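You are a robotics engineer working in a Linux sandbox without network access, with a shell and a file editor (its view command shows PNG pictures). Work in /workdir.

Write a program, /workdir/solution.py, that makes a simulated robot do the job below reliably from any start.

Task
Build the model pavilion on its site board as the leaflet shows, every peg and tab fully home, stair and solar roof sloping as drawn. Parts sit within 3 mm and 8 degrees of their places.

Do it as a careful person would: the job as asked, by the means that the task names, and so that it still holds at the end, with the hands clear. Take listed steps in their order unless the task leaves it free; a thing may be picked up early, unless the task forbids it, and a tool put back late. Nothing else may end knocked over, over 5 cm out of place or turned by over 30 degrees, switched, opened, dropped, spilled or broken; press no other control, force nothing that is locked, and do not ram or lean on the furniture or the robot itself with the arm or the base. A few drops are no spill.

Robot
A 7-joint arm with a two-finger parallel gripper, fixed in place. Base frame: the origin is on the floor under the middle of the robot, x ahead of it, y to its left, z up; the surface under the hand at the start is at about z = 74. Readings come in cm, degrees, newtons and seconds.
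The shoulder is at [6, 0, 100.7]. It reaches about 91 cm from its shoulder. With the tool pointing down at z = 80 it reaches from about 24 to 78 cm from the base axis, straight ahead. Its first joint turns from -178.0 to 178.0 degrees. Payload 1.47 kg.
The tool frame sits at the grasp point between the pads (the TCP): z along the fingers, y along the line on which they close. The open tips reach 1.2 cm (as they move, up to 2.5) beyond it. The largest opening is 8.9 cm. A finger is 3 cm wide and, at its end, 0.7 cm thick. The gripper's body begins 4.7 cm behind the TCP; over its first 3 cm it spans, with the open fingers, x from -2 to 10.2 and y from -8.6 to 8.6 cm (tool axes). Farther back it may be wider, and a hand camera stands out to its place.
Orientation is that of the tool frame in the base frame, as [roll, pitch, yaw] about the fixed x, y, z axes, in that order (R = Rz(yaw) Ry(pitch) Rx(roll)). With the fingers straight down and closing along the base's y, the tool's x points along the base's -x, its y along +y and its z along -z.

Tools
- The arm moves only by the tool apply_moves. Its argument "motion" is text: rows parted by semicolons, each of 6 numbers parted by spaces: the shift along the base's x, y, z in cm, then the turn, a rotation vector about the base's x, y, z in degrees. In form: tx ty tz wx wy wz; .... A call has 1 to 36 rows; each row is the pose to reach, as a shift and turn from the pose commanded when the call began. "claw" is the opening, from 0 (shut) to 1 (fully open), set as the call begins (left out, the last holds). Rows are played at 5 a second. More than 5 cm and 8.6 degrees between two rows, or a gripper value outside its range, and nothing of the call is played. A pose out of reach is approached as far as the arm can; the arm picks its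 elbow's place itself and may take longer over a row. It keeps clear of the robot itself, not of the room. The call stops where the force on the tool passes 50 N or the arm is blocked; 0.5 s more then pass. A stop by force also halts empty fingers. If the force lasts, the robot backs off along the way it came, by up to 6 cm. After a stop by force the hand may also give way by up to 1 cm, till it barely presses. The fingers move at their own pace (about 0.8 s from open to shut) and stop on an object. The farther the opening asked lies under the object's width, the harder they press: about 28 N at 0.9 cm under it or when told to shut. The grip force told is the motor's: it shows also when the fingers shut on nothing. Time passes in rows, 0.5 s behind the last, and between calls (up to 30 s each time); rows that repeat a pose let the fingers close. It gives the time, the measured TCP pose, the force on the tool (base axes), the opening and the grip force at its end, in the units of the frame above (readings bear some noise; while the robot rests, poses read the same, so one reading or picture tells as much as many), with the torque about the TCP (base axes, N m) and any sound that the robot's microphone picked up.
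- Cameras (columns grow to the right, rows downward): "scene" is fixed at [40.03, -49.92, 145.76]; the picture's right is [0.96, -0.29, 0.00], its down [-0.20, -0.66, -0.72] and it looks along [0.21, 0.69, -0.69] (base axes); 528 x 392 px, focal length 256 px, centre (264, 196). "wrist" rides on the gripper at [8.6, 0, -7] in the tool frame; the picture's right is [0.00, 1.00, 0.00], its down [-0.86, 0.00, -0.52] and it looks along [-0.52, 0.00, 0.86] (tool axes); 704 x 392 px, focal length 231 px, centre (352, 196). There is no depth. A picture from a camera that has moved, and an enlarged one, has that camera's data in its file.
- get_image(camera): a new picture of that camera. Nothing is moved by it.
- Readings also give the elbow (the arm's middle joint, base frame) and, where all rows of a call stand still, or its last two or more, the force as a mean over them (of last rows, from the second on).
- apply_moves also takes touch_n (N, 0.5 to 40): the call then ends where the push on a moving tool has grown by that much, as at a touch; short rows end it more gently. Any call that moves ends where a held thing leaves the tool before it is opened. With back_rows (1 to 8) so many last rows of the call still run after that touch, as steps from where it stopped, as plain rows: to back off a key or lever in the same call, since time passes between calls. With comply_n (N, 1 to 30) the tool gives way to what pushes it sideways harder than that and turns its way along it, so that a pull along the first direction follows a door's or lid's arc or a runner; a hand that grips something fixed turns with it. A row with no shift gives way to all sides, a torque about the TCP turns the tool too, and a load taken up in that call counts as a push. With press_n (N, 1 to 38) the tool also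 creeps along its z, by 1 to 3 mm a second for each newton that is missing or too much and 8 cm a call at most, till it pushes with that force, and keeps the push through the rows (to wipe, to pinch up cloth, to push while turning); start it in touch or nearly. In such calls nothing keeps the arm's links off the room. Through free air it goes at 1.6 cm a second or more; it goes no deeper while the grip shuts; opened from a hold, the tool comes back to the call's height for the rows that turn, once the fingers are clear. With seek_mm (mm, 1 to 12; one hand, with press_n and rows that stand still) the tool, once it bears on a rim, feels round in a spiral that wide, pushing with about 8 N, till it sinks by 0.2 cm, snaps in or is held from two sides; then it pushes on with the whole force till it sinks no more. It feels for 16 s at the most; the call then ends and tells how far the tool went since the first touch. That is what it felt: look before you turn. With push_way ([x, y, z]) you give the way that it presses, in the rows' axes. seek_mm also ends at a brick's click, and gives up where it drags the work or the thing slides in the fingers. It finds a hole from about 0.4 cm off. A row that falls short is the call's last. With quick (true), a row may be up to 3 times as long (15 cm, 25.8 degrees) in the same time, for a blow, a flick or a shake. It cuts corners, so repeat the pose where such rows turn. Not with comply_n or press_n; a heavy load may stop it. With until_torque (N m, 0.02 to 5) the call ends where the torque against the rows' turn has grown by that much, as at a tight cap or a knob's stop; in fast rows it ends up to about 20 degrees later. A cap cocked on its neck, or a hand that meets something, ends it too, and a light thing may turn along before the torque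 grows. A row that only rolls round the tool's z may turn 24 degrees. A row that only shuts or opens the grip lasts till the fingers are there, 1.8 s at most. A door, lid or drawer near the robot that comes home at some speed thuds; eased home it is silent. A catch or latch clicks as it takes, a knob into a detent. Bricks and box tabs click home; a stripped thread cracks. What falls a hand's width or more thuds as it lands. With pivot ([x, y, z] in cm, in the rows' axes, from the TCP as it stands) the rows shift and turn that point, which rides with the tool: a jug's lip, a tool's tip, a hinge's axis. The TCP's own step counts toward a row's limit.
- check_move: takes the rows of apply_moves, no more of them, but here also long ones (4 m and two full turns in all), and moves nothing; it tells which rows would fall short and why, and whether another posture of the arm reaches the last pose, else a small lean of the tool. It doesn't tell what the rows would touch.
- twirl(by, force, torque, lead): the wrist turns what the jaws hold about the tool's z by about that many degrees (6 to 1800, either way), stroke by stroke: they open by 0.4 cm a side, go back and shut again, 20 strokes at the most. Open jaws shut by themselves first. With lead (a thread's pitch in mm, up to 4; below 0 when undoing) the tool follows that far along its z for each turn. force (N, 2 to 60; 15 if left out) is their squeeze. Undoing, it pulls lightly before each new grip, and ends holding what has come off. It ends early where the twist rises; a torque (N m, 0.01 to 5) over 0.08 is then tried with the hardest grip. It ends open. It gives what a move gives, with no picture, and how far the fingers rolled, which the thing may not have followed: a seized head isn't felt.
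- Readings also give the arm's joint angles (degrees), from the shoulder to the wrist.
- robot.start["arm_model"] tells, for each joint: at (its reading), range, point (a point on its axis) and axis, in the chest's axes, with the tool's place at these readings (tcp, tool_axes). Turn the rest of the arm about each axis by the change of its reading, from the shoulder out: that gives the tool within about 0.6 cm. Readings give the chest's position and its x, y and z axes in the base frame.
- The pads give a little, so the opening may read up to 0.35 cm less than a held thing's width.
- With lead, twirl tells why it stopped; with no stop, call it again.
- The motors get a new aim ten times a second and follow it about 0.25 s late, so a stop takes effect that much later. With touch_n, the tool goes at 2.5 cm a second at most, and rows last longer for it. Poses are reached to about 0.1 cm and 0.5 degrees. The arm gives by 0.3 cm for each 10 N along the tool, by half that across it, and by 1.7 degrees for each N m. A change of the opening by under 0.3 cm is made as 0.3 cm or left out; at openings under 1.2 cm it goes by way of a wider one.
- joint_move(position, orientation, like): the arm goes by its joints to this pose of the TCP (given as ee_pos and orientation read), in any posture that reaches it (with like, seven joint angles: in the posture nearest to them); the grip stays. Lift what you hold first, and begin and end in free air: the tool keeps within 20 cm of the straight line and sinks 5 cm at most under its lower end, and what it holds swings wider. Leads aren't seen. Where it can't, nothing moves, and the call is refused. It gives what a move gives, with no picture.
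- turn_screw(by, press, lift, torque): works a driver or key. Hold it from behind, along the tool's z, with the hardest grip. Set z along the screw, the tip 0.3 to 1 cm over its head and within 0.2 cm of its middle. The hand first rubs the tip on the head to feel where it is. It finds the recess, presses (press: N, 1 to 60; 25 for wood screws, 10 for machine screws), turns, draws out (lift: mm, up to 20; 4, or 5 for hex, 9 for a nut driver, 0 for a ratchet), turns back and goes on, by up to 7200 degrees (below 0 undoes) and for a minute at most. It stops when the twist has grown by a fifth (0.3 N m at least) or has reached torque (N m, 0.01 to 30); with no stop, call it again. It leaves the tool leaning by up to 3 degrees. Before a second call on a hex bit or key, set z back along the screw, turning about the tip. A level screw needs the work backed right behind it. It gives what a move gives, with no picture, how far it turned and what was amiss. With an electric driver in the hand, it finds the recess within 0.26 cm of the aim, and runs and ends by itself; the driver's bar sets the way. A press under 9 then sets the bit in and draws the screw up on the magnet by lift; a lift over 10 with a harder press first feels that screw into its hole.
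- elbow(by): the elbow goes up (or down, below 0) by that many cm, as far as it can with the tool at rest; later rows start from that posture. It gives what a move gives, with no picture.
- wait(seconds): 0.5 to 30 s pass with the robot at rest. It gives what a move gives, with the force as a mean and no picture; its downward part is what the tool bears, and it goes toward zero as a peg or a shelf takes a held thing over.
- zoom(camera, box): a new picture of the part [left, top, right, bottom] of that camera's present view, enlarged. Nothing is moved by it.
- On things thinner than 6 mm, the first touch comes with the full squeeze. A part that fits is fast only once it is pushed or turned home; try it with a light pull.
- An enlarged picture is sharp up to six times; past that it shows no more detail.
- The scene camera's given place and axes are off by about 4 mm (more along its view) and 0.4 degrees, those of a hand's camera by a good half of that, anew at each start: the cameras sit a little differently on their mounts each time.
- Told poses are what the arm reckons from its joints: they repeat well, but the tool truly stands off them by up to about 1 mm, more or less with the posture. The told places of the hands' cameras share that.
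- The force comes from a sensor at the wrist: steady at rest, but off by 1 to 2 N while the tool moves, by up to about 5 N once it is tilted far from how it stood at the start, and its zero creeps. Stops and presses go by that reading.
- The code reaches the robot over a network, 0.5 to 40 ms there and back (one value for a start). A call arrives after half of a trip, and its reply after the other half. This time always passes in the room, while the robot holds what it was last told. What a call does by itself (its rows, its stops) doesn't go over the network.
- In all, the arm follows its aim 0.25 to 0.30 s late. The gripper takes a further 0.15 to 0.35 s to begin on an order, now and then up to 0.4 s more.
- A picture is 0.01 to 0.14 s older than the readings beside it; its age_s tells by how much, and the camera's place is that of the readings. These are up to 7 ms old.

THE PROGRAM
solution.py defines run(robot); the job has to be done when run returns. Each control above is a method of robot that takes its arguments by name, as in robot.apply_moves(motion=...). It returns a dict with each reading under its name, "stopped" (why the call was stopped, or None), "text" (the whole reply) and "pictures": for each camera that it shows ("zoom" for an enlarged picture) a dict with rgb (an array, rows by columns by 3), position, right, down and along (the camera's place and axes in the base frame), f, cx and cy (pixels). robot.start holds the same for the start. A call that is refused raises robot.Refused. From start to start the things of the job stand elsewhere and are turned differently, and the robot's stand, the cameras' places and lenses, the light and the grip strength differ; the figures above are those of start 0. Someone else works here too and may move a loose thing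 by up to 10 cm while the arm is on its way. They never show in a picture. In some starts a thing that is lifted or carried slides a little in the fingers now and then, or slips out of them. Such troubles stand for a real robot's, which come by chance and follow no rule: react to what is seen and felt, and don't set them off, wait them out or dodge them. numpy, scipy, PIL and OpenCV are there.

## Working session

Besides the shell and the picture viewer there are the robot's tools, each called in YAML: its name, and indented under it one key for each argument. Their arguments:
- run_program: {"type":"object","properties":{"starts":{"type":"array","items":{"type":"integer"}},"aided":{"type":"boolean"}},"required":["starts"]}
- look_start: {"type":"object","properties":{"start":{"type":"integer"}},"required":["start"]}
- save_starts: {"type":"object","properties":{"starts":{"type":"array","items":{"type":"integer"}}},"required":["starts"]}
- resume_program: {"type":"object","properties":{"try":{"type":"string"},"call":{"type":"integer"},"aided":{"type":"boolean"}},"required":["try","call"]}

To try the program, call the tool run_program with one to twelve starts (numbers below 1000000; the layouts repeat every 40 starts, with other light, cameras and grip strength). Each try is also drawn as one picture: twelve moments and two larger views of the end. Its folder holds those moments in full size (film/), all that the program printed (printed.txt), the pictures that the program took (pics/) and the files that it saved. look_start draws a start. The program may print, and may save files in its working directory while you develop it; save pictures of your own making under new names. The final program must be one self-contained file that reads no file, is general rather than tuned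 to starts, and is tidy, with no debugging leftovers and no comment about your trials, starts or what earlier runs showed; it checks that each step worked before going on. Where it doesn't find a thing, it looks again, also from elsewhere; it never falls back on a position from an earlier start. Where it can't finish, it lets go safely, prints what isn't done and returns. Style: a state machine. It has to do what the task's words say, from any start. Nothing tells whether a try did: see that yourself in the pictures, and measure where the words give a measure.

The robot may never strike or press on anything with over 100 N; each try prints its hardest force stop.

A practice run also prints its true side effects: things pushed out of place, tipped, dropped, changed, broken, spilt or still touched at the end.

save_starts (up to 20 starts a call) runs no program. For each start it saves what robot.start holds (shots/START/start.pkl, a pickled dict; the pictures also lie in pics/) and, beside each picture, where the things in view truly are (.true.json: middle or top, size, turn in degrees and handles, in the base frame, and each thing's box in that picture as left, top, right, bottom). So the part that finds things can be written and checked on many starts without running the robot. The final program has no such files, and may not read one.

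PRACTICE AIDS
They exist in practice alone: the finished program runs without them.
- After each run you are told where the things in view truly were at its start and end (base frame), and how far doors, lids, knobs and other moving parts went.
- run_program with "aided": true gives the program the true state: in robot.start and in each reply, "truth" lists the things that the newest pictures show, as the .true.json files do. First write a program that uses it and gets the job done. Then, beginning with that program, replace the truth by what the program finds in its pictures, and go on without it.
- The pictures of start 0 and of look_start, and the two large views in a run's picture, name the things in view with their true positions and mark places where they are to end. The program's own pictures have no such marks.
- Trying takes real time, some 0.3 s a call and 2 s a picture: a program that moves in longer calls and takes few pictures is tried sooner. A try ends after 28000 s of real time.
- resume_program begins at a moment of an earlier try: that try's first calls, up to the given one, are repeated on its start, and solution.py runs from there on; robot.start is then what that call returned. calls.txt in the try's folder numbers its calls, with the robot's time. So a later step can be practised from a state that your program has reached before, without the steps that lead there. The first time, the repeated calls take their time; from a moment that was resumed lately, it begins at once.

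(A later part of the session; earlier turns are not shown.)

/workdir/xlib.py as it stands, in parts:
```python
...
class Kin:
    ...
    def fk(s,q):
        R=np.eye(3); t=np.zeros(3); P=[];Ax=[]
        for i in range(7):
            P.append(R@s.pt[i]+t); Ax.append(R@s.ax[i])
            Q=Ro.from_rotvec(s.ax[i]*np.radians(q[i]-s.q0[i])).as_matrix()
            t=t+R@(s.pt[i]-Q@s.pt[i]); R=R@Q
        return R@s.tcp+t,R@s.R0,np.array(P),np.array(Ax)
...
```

View /workdir/tmp/a.png

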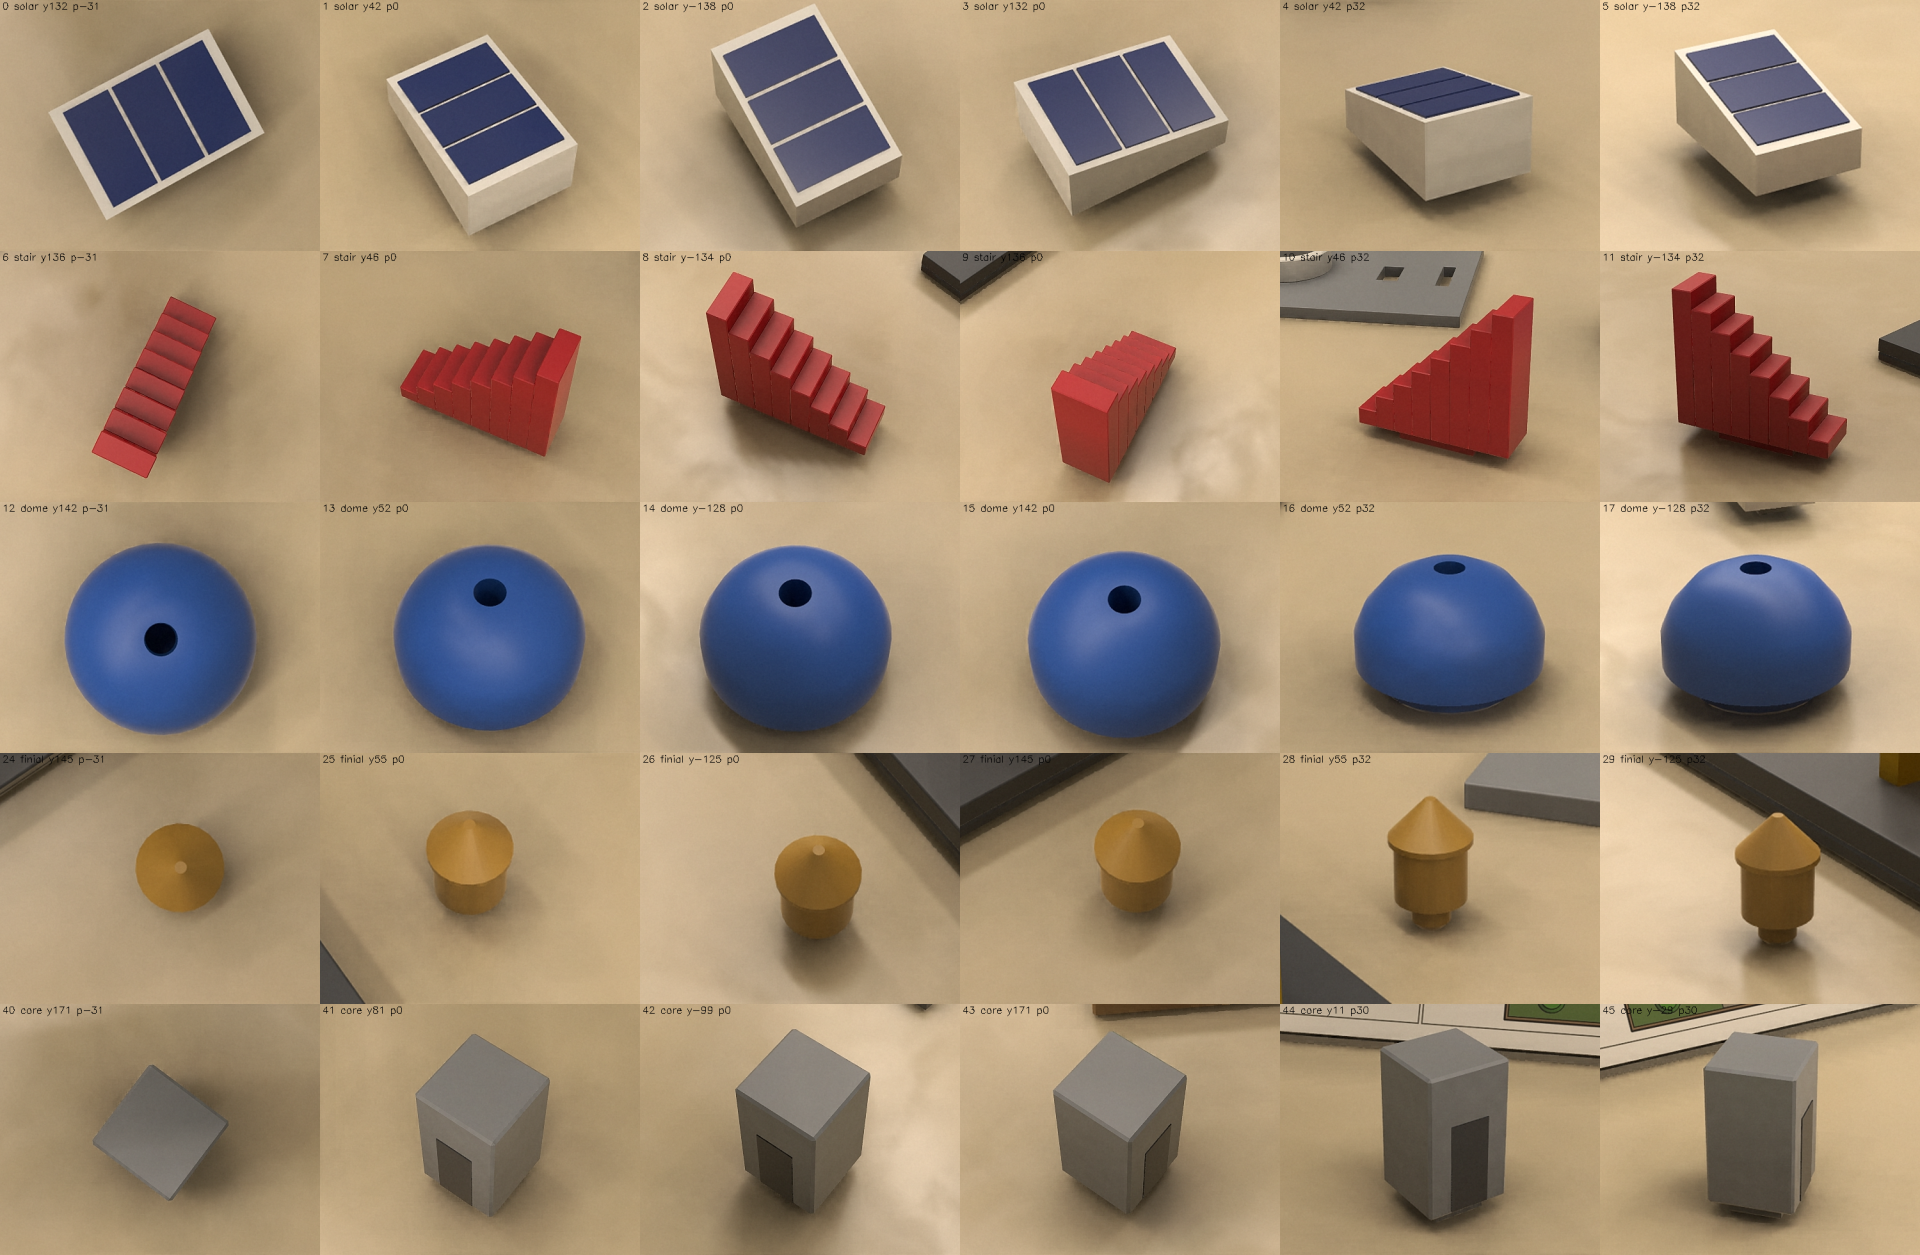

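View /workdir/tmp/b.png

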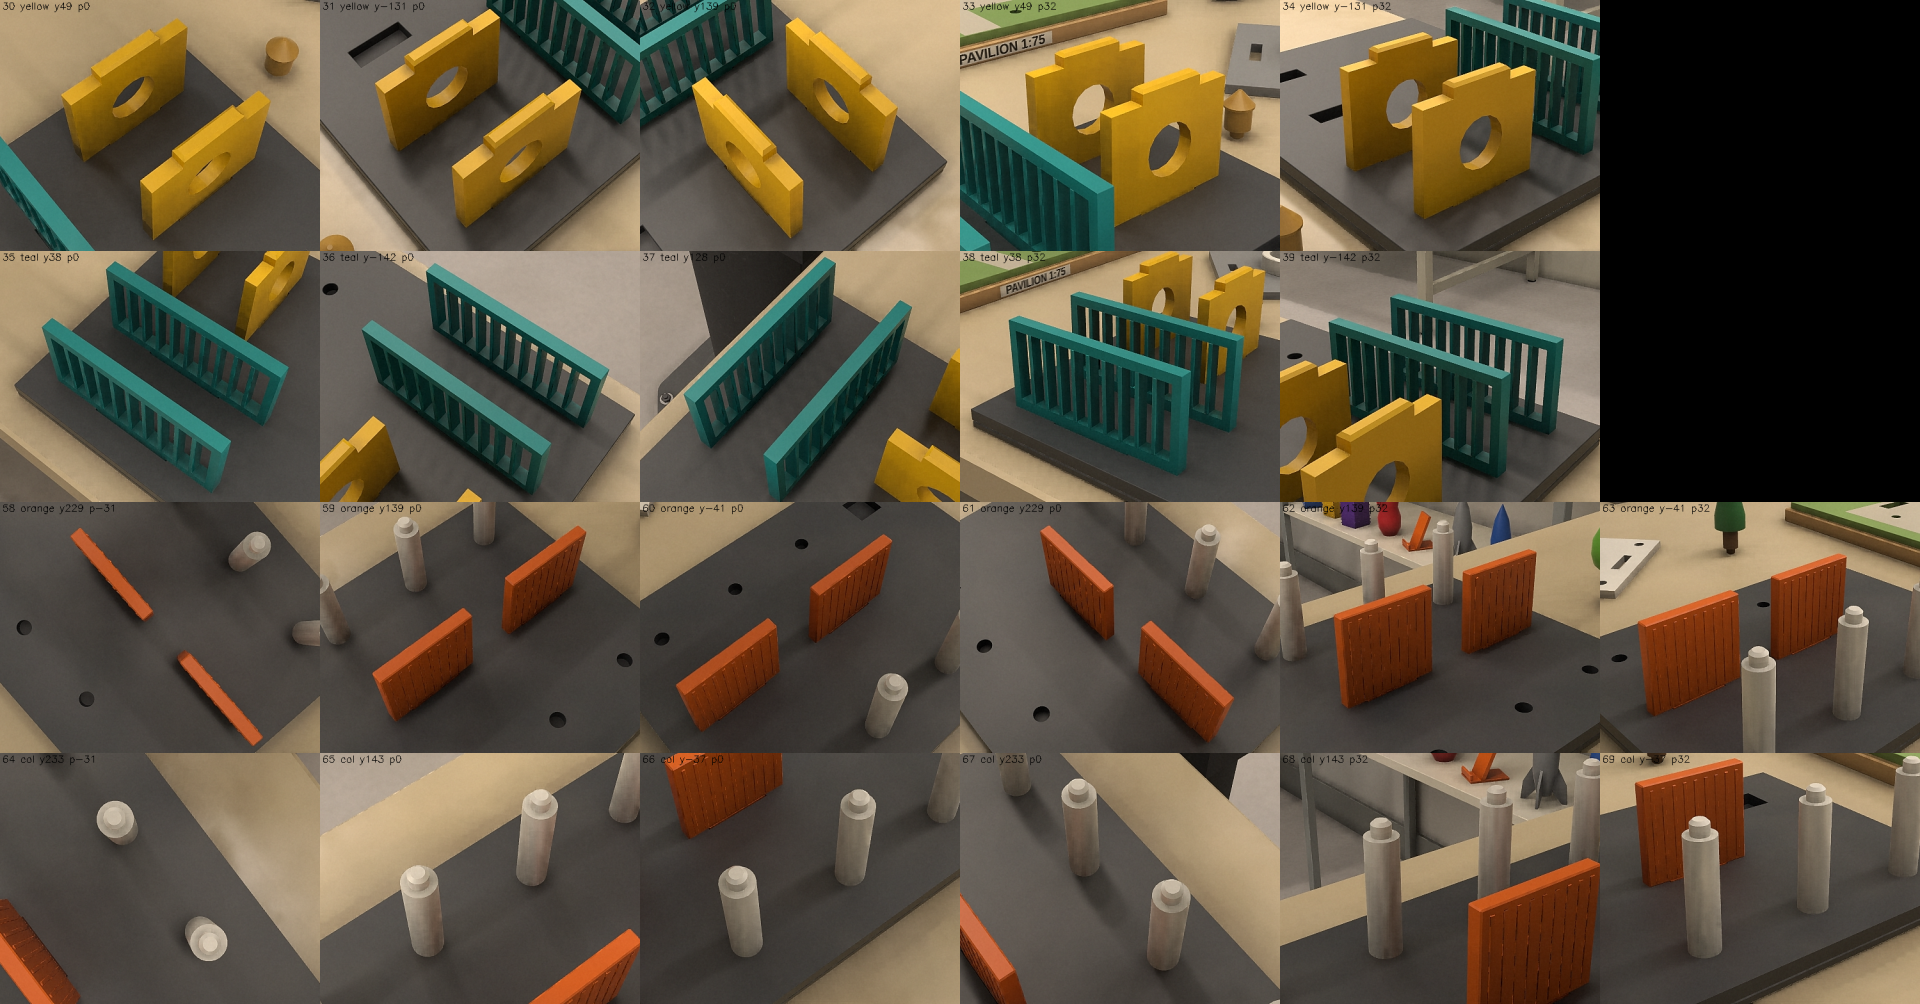

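View /workdir/tmp/c.png

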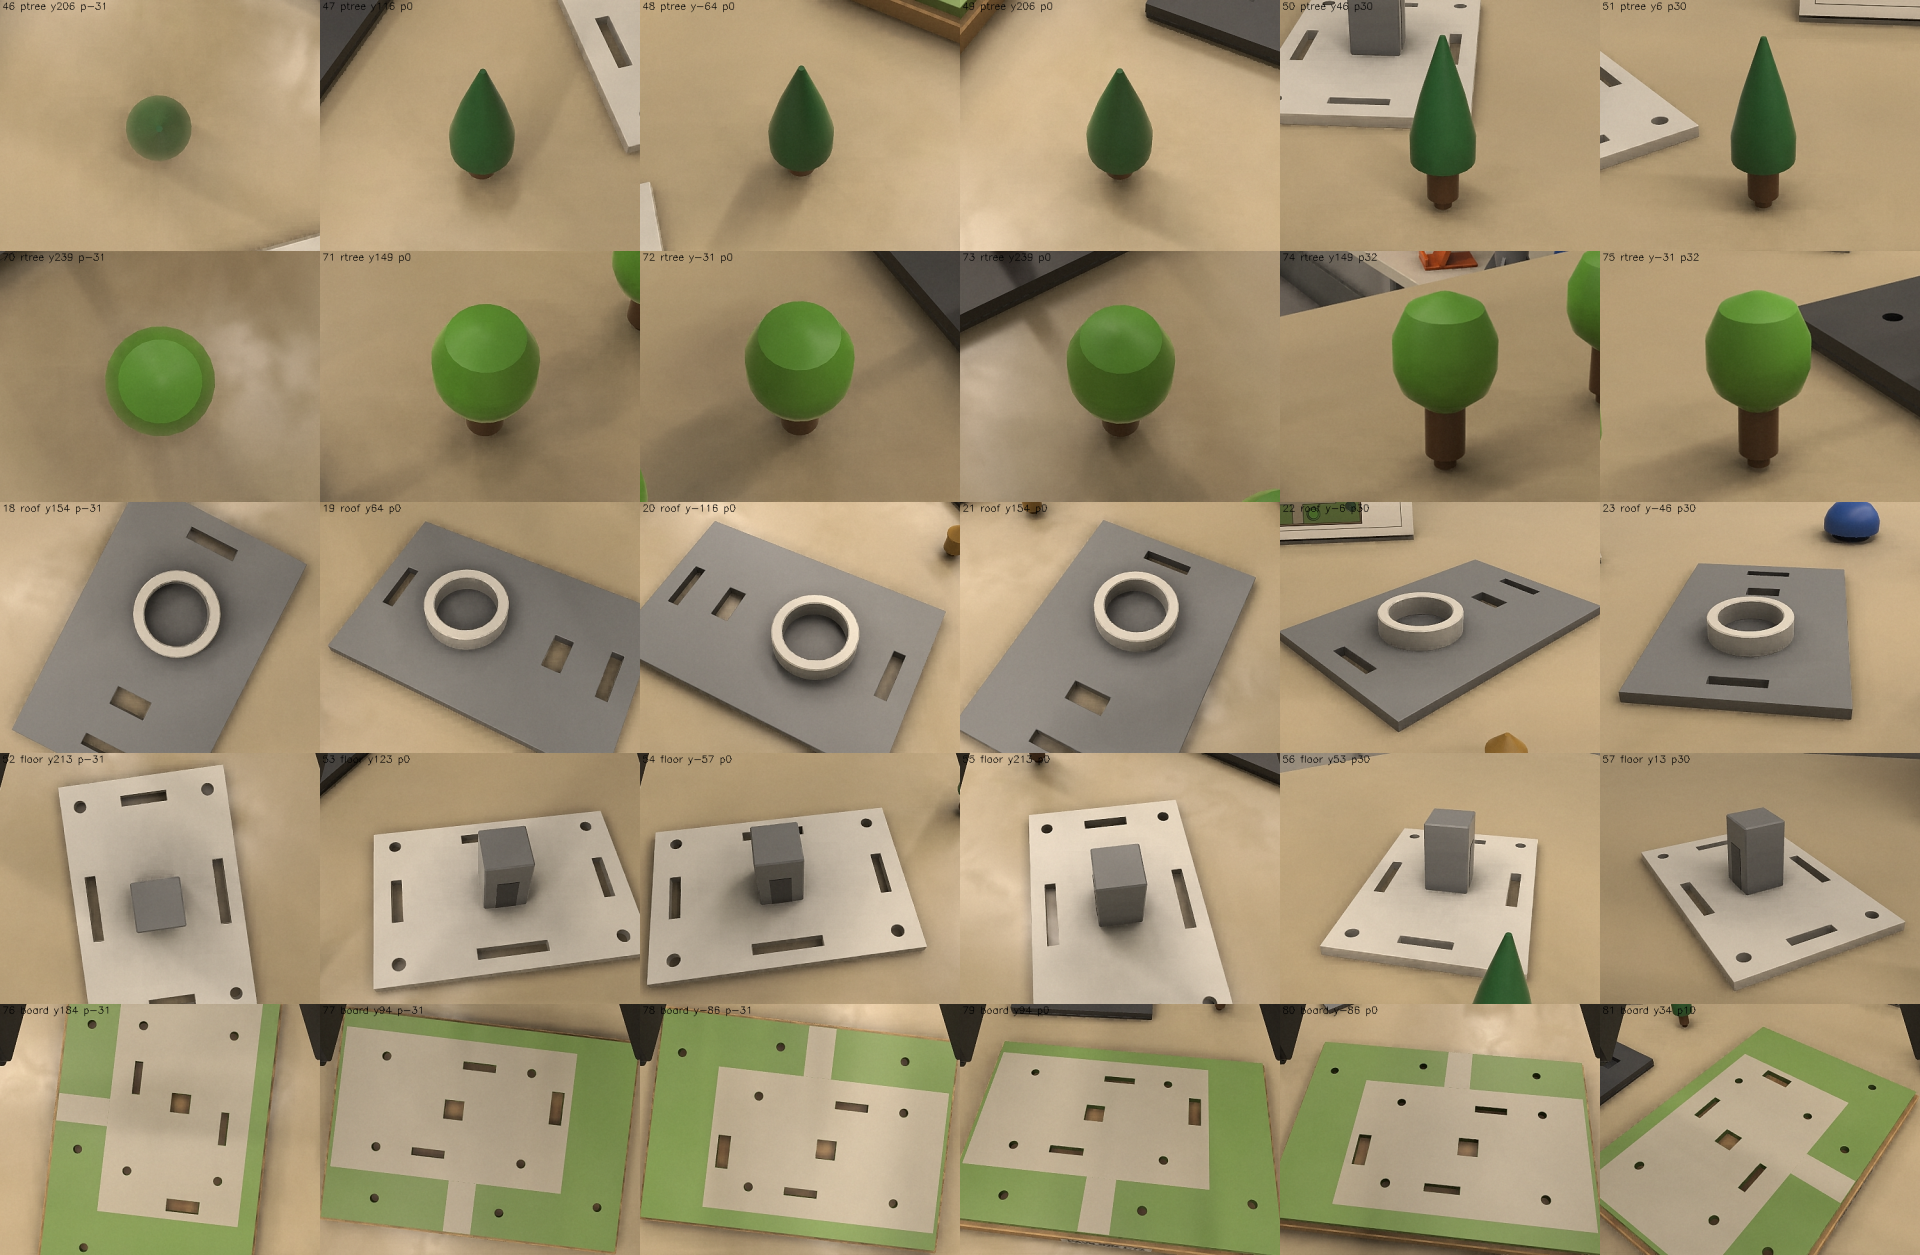

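View /workdir/tmp/d.png

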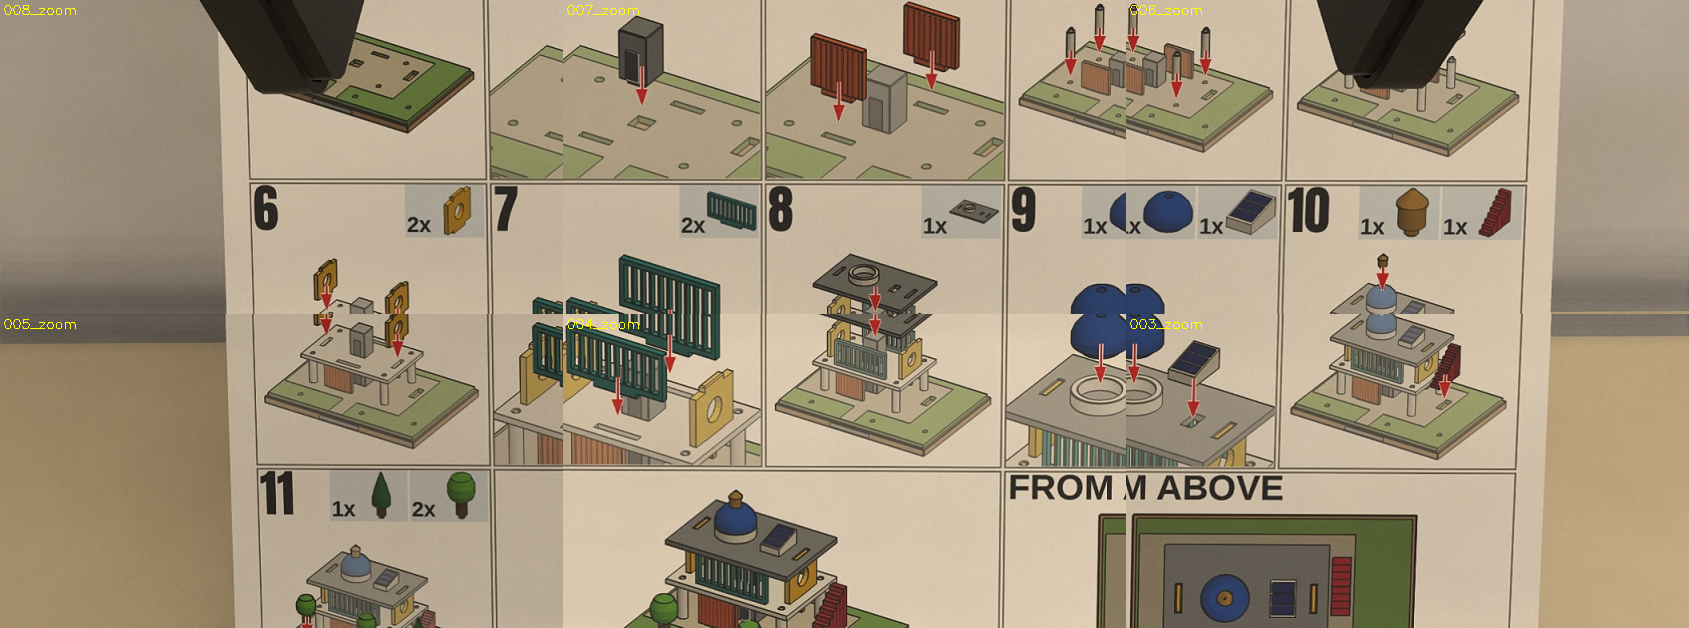

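```bash
cd /workdir; cat > meas.py <<'EOF'
import pickle,cv2,numpy as np
L=pickle.load(open('runs/005_start1/survey1.pkl','rb'))
def proj(P,X):
    d=X-P['position']; z=d@P['along']
    return np.stack([P['cx']+P['f']*(d@P['right'])/z,P['cy']+P['f']*(d@P['down'])/z],-1)
def rect(P,o,ex,ey,hx,hy,ppc,grid=1.0):
    xs=(np.arange(int(2*hx*ppc))+.5)/ppc-hx; ys=hy-(np.arange(int(2*hy*ppc))+.5)/ppc
    X=np.array(o)+xs[None,:,None]*np.array(ex)+ys[:,None,None]*np.array(ey)
    uv=proj(P,X).astype(np.float32)-0.5
    return cv2.remap(np.ascontiguousarray(P['rgb'][...,::-1]),uv[...,0],uv[...,1],cv2.INTER_CUBIC)
def holes(im,hx,hy,ppc,thr):
    g=cv2.GaussianBlur(im.astype(np.float32).mean(2),(0,0),1.0)
    bg=cv2.morphologyEx(g,cv2.MORPH_CLOSE,np.ones((int(2.4*ppc),)*2,np.uint8))
    m=(g<thr*bg).astype(np.uint8)
    out=[]
    for c in cv2.findContours(m,cv2.RETR_EXTERNAL,cv2.CHAIN_APPROX_NONE)[0]:
        A=cv2.contourArea(c)/ppc**2
        if 0.25<A<5:
            x,y,w,h=cv2.boundingRect(c)
            out.append((round((x+w/2)/ppc-hx,2),round(hy-(y+h/2)/ppc,2),round(w/ppc,2),round(h/ppc,2)))
    return sorted(out)
def ax(a): a=np.radians(a); return [np.cos(a),np.sin(a),0],[-np.sin(a),np.cos(a),0]
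if __name__=='__main__':
    for i in (77,78,79,80):
        im=rect(L[i][3],[38.5,2.3,75.8],*ax(-3.1),14.5,10.5,40); print(i,holes(im,14.5,10.5,40,0.78))
        if i==77: cv2.imwrite('tmp/a.png',im)
    print(L[77][3]['f'],L[77][3]['cx'],L[77][3]['cy'],L[77][4]['text'])
EOF
python3 meas.py
```

```text
77 [(-13.91, 5.36, 1.18, 3.12), (-12.95, -1.74, 0.25, 3.73), (-12.88, 3.53, 0.45, 2.7), (-8.84, 5.41, 0.82, 0.82), (-8.79, -2.61, 0.82, 0.82), (-8.35, -7.12, 0.8, 0.8), (-4.18, -2.59, 2.95, 0.78), (-2.39, 1.45, 1.77, 1.75), (-0.62, 5.46, 2.95, 0.78), (2.69, -7.05, 0.82, 0.8), (4.01, 5.49, 0.82, 0.82), (4.06, -2.51, 0.82, 0.82), (6.56, 2.7, 1.18, 2.95), (11.19, -5.47, 0.82, 0.8), (13.93, 8.43, 1.15, 1.8)]
78 [(-13.07, -8.95, 2.85, 3.1), (-13.01, 4.55, 0.53, 7.9), (-12.94, -3.03, 0.47, 3.45), (-8.99, 5.51, 0.82, 0.82), (-8.91, -2.53, 0.82, 0.8), (-8.46, -7.04, 0.82, 0.82), (-4.3, -2.49, 2.95, 0.78), (-2.53, 1.55, 1.75, 1.75), (-0.93, -9.27, 2.45, 0.3), (-0.75, 5.58, 2.95, 0.75), (0.53, 9.51, 24.8, 0.62), (2.55, -6.96, 0.8, 0.82), (3.88, 5.61, 0.85, 0.82), (3.94, -2.44, 0.82, 0.82), (6.45, 2.8, 1.15, 2.95), (11.09, -5.39, 0.82, 0.82)]
79 [(-8.79, 5.39, 0.82, 0.82), (-8.72, -2.62, 0.85, 0.8), (-8.29, -7.14, 0.82, 0.82), (-4.12, -2.59, 2.95, 0.78), (-2.34, 1.45, 1.77, 1.75), (-1.53, -9.48, 22.2, 0.6), (-0.57, 5.46, 2.95, 0.78), (2.18, 8.39, 0.9, 1.32), (2.73, -7.04, 0.8, 0.82), (4.04, 5.49, 0.82, 0.82), (4.1, -2.53, 0.8, 0.8), (5.48, 8.45, 4.6, 1.45), (6.61, 2.72, 1.18, 2.95), (11.25, -5.46, 0.8, 0.82)]
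80 [(-13.15, 0.62, 0.25, 7.3), (-9.04, 5.44, 0.82, 0.82), (-8.97, -2.57, 0.85, 0.85), (-8.53, -7.05, 0.8, 0.85), (-4.35, -2.53, 2.95, 0.8), (-2.59, 1.47, 1.77, 1.75), (-0.8, 5.51, 2.95, 0.78), (2.49, -6.98, 0.82, 0.8), (3.81, 5.55, 0.82, 0.85), (3.86, -2.46, 0.82, 0.82), (6.38, 2.76, 1.15, 2.92), (11.0, -5.41, 0.8, 0.82)]
568.7 353.2 197.2 t: 348.6
ee_pos: [38.22, 6.04, 97.39]
orientation: [-180.0, -31.0, -85.8]
contact_force: [0.3, 0.3, -0.4]
mean force: [0.14, 0.32, -0.51]
moment: [-0.1, 0.0, -0.02]
width: 8.88
grip_force: 0.0
joint angles: [27.3, -19.1, 2.1, 137.3, -27.8, 77.7, 125.0]
elbow: [1.8, -2.01, 130.12]
chest position: [-0.0, -0.01, 100.69]
chest axes: [[1.0, 0.0, 0.0], [0.0, 1.0, 0.0], [0.0, 0.0, 1.0]]
```

View /workdir/tmp/a.png

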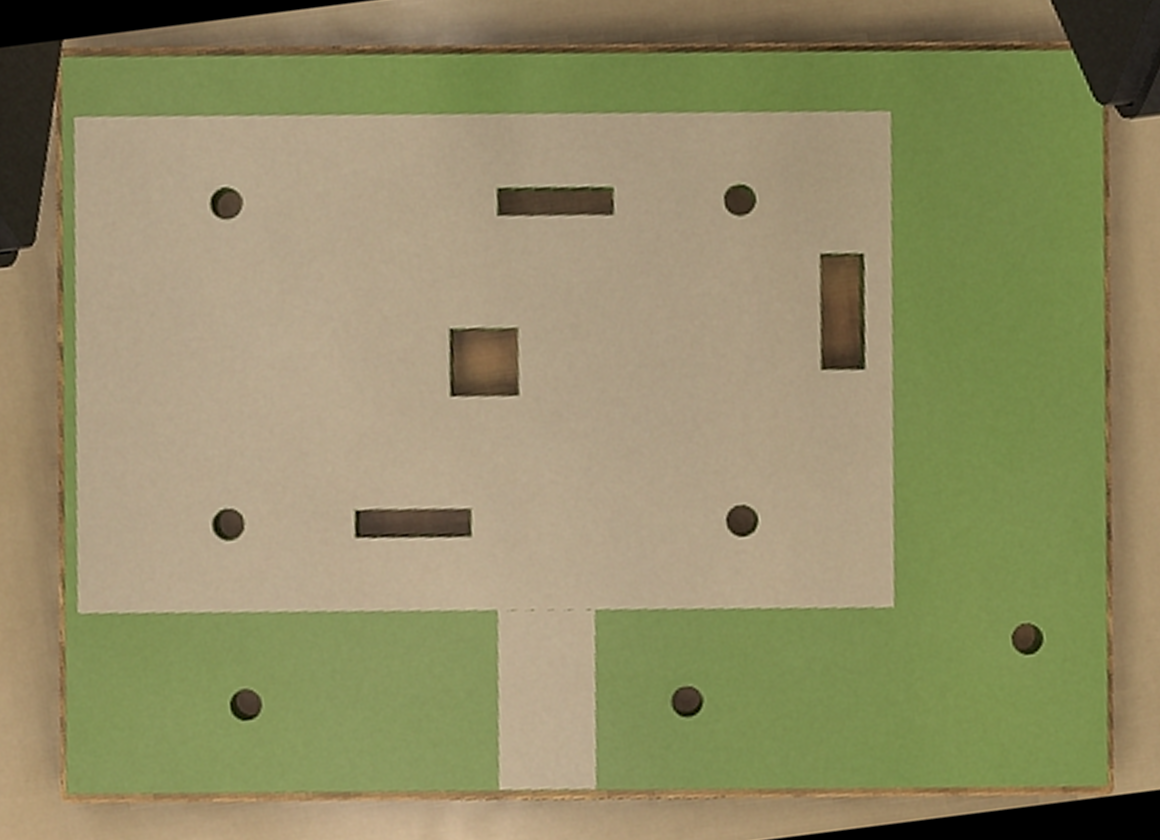

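```bash
mkdir -p /workdir/src; cd /workdir; cat > src/a_geo.py <<'EOF'
# ---------------------------------------------------------------- poses
X, Y, Z = np.eye(3)


def unit(v):
    return np.asarray(v, float) / max(np.linalg.norm(v), 1e-12)


def turn(axis, degrees):
    return Rotation.from_rotvec(unit(axis) * np.radians(degrees)).as_matrix()


def pose(p=(0, 0, 0), R=None):
    T = np.eye(4)
    T[:3, 3] = p
    if R is not None:
        T[:3, :3] = R
    return T


def level(x, y, z, yaw=0.0):
    return pose((x, y, z), turn(Z, yaw))


def inv(T):
    return pose(-T[:3, :3].T @ T[:3, 3], T[:3, :3].T)


def apply(T, points):
    return np.asarray(points, float) @ T[:3, :3].T + T[:3, 3]


def shifted(T, by):
    return pose(T[:3, 3] + by, T[:3, :3])


def rotvec(R):
    return Rotation.from_matrix(R).as_rotvec()


def nudged(T, d):
    """T shifted by d[:3] and turned about its own origin by d[3:] (radians), in the outer axes."""
    return pose(T[:3, 3] + d[:3], Rotation.from_rotvec(d[3:]).as_matrix() @ T[:3, :3])


def offset(T, T0):
    """The nudge that takes T0 to T."""
    return np.r_[T[:3, 3] - T0[:3, 3], rotvec(T[:3, :3] @ T0[:3, :3].T)]


def yaw_of(T):
    return np.degrees(np.arctan2(T[1, 0] - T[0, 1], T[0, 0] + T[1, 1]))


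def tilt_of(T):
    return np.degrees(np.arccos(np.clip(T[2, 2], -1, 1)))


def wrap(degrees, period=360.0):
    return (degrees + period / 2) % period - period / 2


# ---------------------------------------------------------------- shapes
def box(x, y, z):
    """Corners of a box; each argument is a width about zero or a (from, to) pair."""
    spans = [(-s / 2, s / 2) if np.isscalar(s) else s for s in (x, y, z)]
    return np.array(list(itertools.product(*spans)), float)


def bevelled(x, y, z, bevel):
    corners = box(x, y, z)
    inward = np.sign(corners.mean(0) - corners) * bevel
    return np.vstack([corners + inward * (1 - axis) for axis in np.eye(3)])


def circle(r, z, x=0.0, y=0.0, n=32):
    a = np.arange(n) * 2 * np.pi / n
    r = r * (1 + np.pi ** 2 / (3 * n * n))
    return np.c_[x + r * np.cos(a), y + r * np.sin(a), np.full(n, float(z))]


def lathe(profile, x=0.0, y=0.0):
    return np.vstack([circle(r, z, x, y) for r, z in profile])


def rectangle(w, h, z, x=0.0, y=0.0):
    return np.array([[-w, -h, 0], [w, -h, 0], [w, h, 0], [-w, h, 0]]) / 2 + [x, y, z]
EOF
cat > ba.py <<'EOF'
"""Offline bundle adjustment of part dimensions."""
import itertools,numpy as np,cv2,pickle,sys
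from scipy.spatial.transform import Rotation
from scipy.spatial import ConvexHull
from scipy.optimize import least_squares
from scipy.ndimage import map_coordinates,gaussian_filter1d
exec(open('src/a_geo.py').read())
from xlib import Kin
L=pickle.load(open('runs/005_start1/survey1.pkl','rb'))
K=Kin(pickle.load(open('shots/1/start.pkl','rb')))
D=dict(peg=.55,H=4.4,core=2.6,cb=.06,dw=1.2,dh=2.6,
 hole=.78,cx=6.4,cy=4.0,sl=2.92,sw=.74,ox=1.76,sq=1.72,stx=8.96,sty=1.2,stw=1.12,t1x=-6,t1y=-8.5,t2x=5,t3x=13.5,t3y=-7,
 px0=-10.2,px1=10.2,py0=-6.2,py1=6.2,pa0=.3,pa1=2.7,gx0=-10.5,gx1=15.5,gy0=-10.7,gy1=7.7,
 fx=15.2,fy=10.0,ft=.6,yx=6.,ty=3.6,tl=4.1,stub=4.2,
 rx=16.,ry=10.8,rt=.6,ringx=-2.,ro=2.3,ri=1.7,rh=1.2,solx=3.2,sow=1.1,sol=1.9,
 sx=2.5,sy=3.6,s0=.7,s1=1.7,spx=2.1,spy=3.3,
 stW=1.8,stL=5.6,stH=5.0,
 d0=2.25,dz1=1.0,dr2=2.0,dz2=1.8,dr3=1.4,dz3=2.5,dr4=.7,dz4=2.85,dz5=2.9,dho=.39,
 l0=.6,lz0=1.1,l1=.72,lz1=1.2,l2=.1,lz2=1.9,
 tr=.55,tz=2.0,r0=.7,r1=1.3,rz1=2.6,r2=1.48,rz2=3.6,r3=1.08,rz3=4.6,rz4=5.0,
 pz=1.4,p0=1.15,p1=1.2,pz1=2.3,p2=.85,pz2=4.0,p3=.1,pz3=6.4,
 col=.6,pr=.32,ow=4.8,wt=.6,yw=5.6,ytab=2.8,yr=1.05,yz=2.3,tw=9.0,tH=4.35,tc=.1)
class d: pass
def shapes(D):
    d.__dict__
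    g=type('g',(),D); S={}
    up=Z
    S['board']=([box((g.gx0,g.gx1),(g.gy0,g.gy1),(-.6,0))],[(circle(g.hole/2,0,x,y,16),up) for x,y in [(g.cx,g.cy),(-g.cx,g.cy),(g.cx,-g.cy),(-g.cx,-g.cy),(g.t1x,g.t1y),(g.t2x,g.t1y),(g.t3x,g.t3y)]]+
        [(rectangle(g.sl,g.sw,0,g.ox,g.cy),up),(rectangle(g.sl,g.sw,0,-g.ox,-g.cy),up),(rectangle(g.sq,g.sq,0),up),(rectangle(g.stw,g.sl,0,g.stx,g.sty),up),
         (np.array([[g.px0,g.py0,0],[g.pa0,g.py0,0],[g.pa0,g.gy0,0],[g.pa1,g.gy0,0],[g.pa1,g.py0,0],[g.px1,g.py0,0],[g.px1,g.py1,0],[g.px0,g.py1,0]]),up)])
    door=lambda s,z0:(np.array([[-g.dw/2,s*(g.core/2+.02),z0+.05],[g.dw/2,s*(g.core/2+.02),z0+.05],[g.dw/2,s*(g.core/2+.02),z0+g.dh],[-g.dw/2,s*(g.core/2+.02),z0+g.dh]]),Y*s)
    S['core']=([bevelled(g.core,g.core,(0,g.H),g.cb)],[door(1,0),door(-1,0)])
    S['floor']=([box(g.fx,g.fy,(0,g.ft)),bevelled(g.core,g.core,(g.ft-.1,g.ft+g.stub),g.cb)],[(circle(g.hole/2,g.ft,a*g.cx,b*g.cy,16),up) for a in(1,-1) for b in (1,-1)]+[(rectangle(g.sw,g.sl,g.ft,a*g.yx,0),up) for a in (1,-1)]+[(rectangle(g.tl,g.sw,g.ft,0,a*g.ty),up) for a in (1,-1)])
    S['roof']=([box(g.rx,g.ry,(0,g.rt)),lathe([(g.ro,g.rt),(g.ro,g.rt+g.rh)],g.ringx)],[(circle(g.ri,g.rt+g.rh,g.ringx),up),(rectangle(g.sow,g.sol,g.rt,g.solx),up)]+[(rectangle(g.sw,g.sl,g.rt,a*g.yx,0),up) for a in (1,-1)])
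    w=box(g.sx,g.sy,(0,1)); w[:,2]*=np.where(w[:,1]>0,g.s1,g.s0)
    pn=rectangle(g.spx,g.spy,0); pn[:,2]=(g.s0+g.s1)/2+pn[:,1]*(g.s1-g.s0)/g.sy+.03
    S['solar']=([w],[(pn,unit([0,-(g.s1-g.s0)/g.sy,1]))])
    S['stair']=([box(g.stW,(-g.stL/2+i*g.stL/8,g.stL/2),(i*g.stH/8,(i+1)*g.stH/8)) for i in range(8)],[])
    S['dome']=([lathe([(g.d0,0),(g.d0,g.dz1),(g.dr2,g.dz2),(g.dr3,g.dz3),(g.dr4,g.dz4),(g.dho,g.dz5)])],[(circle(g.dho,g.dz5+.01,n=16),up)])
    S['finial']=([lathe([(g.l0,0),(g.l0,g.lz0)]),lathe([(g.l1,g.lz0),(g.l1,g.lz1),(g.l2,g.lz2)]),lathe([(g.pr-g.tc,-g.peg),(g.pr,-g.peg+g.tc),(g.pr,0)])],[])
    S['rtree']=([lathe([(g.tr,0),(g.tr,g.tz)]),lathe([(g.r0,g.tz),(g.r1,g.rz1),(g.r2,g.rz2),(g.r3,g.rz3),(.05,g.rz4)]),lathe([(g.pr-g.tc,-g.peg),(g.pr,-g.peg+g.tc),(g.pr,0)])],[])
    S['ptree']=([lathe([(g.tr,0),(g.tr,g.pz)]),lathe([(g.p0,g.pz),(g.p1,g.pz1),(g.p2,g.pz2),(g.p3,g.pz3)]),lathe([(g.pr-g.tc,-g.peg),(g.pr,-g.peg+g.tc),(g.pr,0)])],[])
    S['col']=([lathe([(g.col,0),(g.col,g.H)]),lathe([(g.pr,g.H),(g.pr,g.H+g.peg-g.tc),(g.pr-g.tc,g.H+g.peg)])],[])
    S['orange']=([bevelled(g.ow,g.wt,(0,g.H),g.cb)],[])
    c=circle(g.yr,0,n=24)
    S['yellow']=([box(g.wt,g.yw,(0,g.H)),np.vstack([box(g.wt,g.ytab,(g.H,g.H+g.peg-g.tc)),box(g.wt-2*g.tc,g.ytab-2*g.tc,(g.H+g.peg,g.H+g.peg))[::2]])],[(np.c_[np.full(24,s*g.wt/2),c[:,0],c[:,1]+g.yz],X*s) for s in (1,-1)])
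    S['teal']=([box(g.tw,g.wt,(0,g.tH))],[])
    return S
def verts(s): return np.vstack(list(s[0])+[m[0] for m in s[1]])
def topo(s):
    rows=[];planes=[];o=0
    for k,V in enumerate(s[0]):
        h=ConvexHull(V); eq=h.equations; planes.append(eq)
        for f,nb in enumerate(h.neighbors):
            for j,g in enumerate(nb):
                c=eq[f,:3]@eq[g,:3]
                if g>f and c<0.99999:
                    a,b=np.delete(h.simplices[f],j); n=max(1,int(np.linalg.norm(V[a]-V[b])/.15))
                    for t in (np.arange(n)+.5)/n: rows.append((a+o,b+o,t,*eq[f,:3],*eq[g,:3],c<.5,k))
        o+=len(V)
    for V,nn in s[1]:
        for a in range(len(V)):
            b=(a+1)%len(V); n=max(1,int(np.linalg.norm(V[a]-V[b])/.2))
            for t in (np.arange(n)+.5)/n: rows.append((a+o,b+o,t,*nn,*nn,True,-1))
        o+=len(V)
    R=np.array(rows,float); V=verts(s); P=V[R[:,0].astype(int)]*(1-R[:,2:3])+V[R[:,1].astype(int)]*R[:,2:3]
    keep=np.ones(len(R),bool)
    for k,eq in enumerate(planes): keep&=~(((P@eq[:,:3].T+eq[:,3]).max(1)<.005)&(R[:,10]!=k)&(R[:,10]>=0))
    return R[keep],planes
def hidden(P,c,eq,eps=.01):
    a=P@eq[:,:3].T+eq[:,3]+eps; b=(c-P)@eq[:,:3].T
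    t=-a/np.where(abs(b)<1e-9,1e-9,b)
    lo=np.where(b<0,t,0).max(1); hi=np.where(b>=0,t,1).min(1)
    return np.maximum(lo,0)<np.minimum(hi,1)
objs={'board':('board',[36.2,3.95,75.8,-2.8]),'core':('core',[57.6,-8,74.55,-46]),'floor':('floor',[55.1,32.1,74,0]),'roof':('roof',[51.9,-22.5,74,0]),
 'solar':('solar',[50.3,-49.5,74.55,0]),'stair':('stair',[45.7,-38.8,74.55,-160]),'dome':('dome',[57.8,-39.8,74.55,0]),'finial':('finial',[40.6,-23.5,74.55,0]),
 'rtree':('rtree',[33.3,44.9,74.55,0]),'ptree':('ptree',[48.7,20.4,74.55,0]),'col1':('col',[27.5,31,75,0]),'col2':('col',[27.5,26,75,0]),
 'orange1':('orange',[33,35,75,-90]),'orange2':('orange',[33,27.8,75,-90]),'yellow1':('yellow',[33.3,-21.5,75,-91]),'yellow2':('yellow',[33.2,-26,75,-91]),'teal1':('teal',[27.5,-25,75,-91]),'teal2':('teal',[23.5,-24.9,75,-91])}
def camT(i,he,jo,vo=np.zeros(3)):
    P=L[i][3]; R=np.c_[P['right'],P['down'],P['along']]; R=Rotation.from_matrix(R).as_matrix()
    T=pose(P['position'],R)@nudged(np.eye(4),he[:6])
    if i not in JAC:
        x,Q,Pt,Ax=K.fk(L[i][4]['joint angles']); JAC[i]=np.r_[np.cross(Ax,P['position']-Pt).T,Ax.T]
    return nudged(T,JAC[i]@jo+np.r_[vo,0,0,0])
JAC={}
def project(i,T,Pw,he):
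    P=L[i][3]; q=(Pw-T[:3,3])@T[:3,:3]; n=q[:,:2]/q[:,2:]
    return n*P['f']*(1+he[6])+[P['cx']+he[7],P['cy']+he[7]]
def match(i,T,To,s,tp,he,reach,others=()):
    R,planes=tp; V=verts(s); a=R[:,0].astype(int);b=R[:,1].astype(int); P=V[a]*(1-R[:,2:3])+V[b]*R[:,2:3]
    c=apply(inv(To),T[:3,3]); v=c-P; v/=np.linalg.norm(v,axis=1)[:,None]; f1=(v*R[:,3:6]).sum(1); f2=(v*R[:,6:9]).sum(1)
    ok=(f1*f2<0)|((R[:,9]>0)&(f1>.1)&(f2>.1)); idx=np.where(ok)[0]
    for eq in planes: idx=idx[~hidden(P[idx],c,eq)]
    for T2,pl in others:
        for eq in pl: idx=idx[~hidden(apply(inv(T2)@To,P[idx]),apply(inv(T2),T[:3,3]),eq,-.05)]
    uv=project(i,T,apply(To,P[idx]),he); t=project(i,T,apply(To,P[idx]+.01*(V[b]-V[a])[idx]),he)-uv; t/=np.linalg.norm(t,axis=1)[:,None]+1e-12; n=np.c_[-t[:,1],t[:,0]]
    ins=(uv>reach+4).all(1)&(uv<np.array([704,392])-reach-4).all(1); idx,uv,n,t=idx[ins],uv[ins],n[ins],t[ins]
    if len(idx)==0: return idx,uv,n,uv
    im=np.sqrt(L[i][3]['rgb'].astype(np.float32)+10)*16; s_=np.arange(-reach-3,reach+3.01,.5); pr=0
    for o in(-1.5,0,1.5):
        q=(uv[:,None]+n[:,None]*s_[None,:,None]+t[:,None]*o-.5).astype(np.float32); pr=pr+cv2.remap(im,q[...,0],q[...,1],cv2.INTER_LINEAR)/3
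    g=np.linalg.norm(gaussian_filter1d(pr,2,axis=1,order=1),axis=2)*2
    pk=(g>=np.roll(g,1,1))&(g>np.roll(g,-1,1))&(abs(s_)<=reach); sc=np.where(pk,np.sqrt(g)*np.exp(-.5*(s_/(reach*.8))**2),0); k=sc.argmax(1); r=np.arange(len(k)); k=np.clip(k,1,len(s_)-2)
    dl=.5*(g[r,k-1]-g[r,k+1])/(g[r,k-1]-2*g[r,k]+g[r,k+1]-1e-9); ok=(sc[r,k]>0)&(g[r,k]>2.0)
    fo=uv+n*(s_[k]+.5*np.clip(dl,-1,1))[:,None]
    return idx[ok],fo[ok],n[ok],uv[ok]
EOF
cat > ba0.py <<'EOF'
exec(open('ba.py').read())
S=shapes(D); TP={k:topo(s) for k,s in S.items()}
# initial yaw search
for n in ('floor','roof','solar','core','stair'):
    vs=[i for i in range(len(L)) if L[i][0]==n][:4]; best=[]
    for yaw in range(0,360,3):
        p=objs[n][1]; sc=0
        for i in vs:
            idx,fo,nn,uv=match(i,camT(i,np.zeros(8),np.zeros(7)),level(*p[:3],yaw),S[n],TP[n],np.zeros(8),12); sc+=np.exp(-((fo-uv)**2).sum(1)/50).sum()
        best.append((round(sc),yaw))
    print(n,sorted(best)[::-1][:5])
EOF
python3 ba0.py
```

```text
floor [(861, 225), (861, 45), (822, 228), (822, 48), (818, 219)]
roof [(622, 294), (605, 297), (591, 300), (591, 291), (580, 315)]
solar [(418, 162), (407, 165), (391, 159), (388, 156), (385, 153)]
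core [(338, 315), (338, 135), (331, 312), (331, 132), (330, 318)]
stair [(696, 201), (690, 198), (686, 204), (637, 195), (594, 207)]
```

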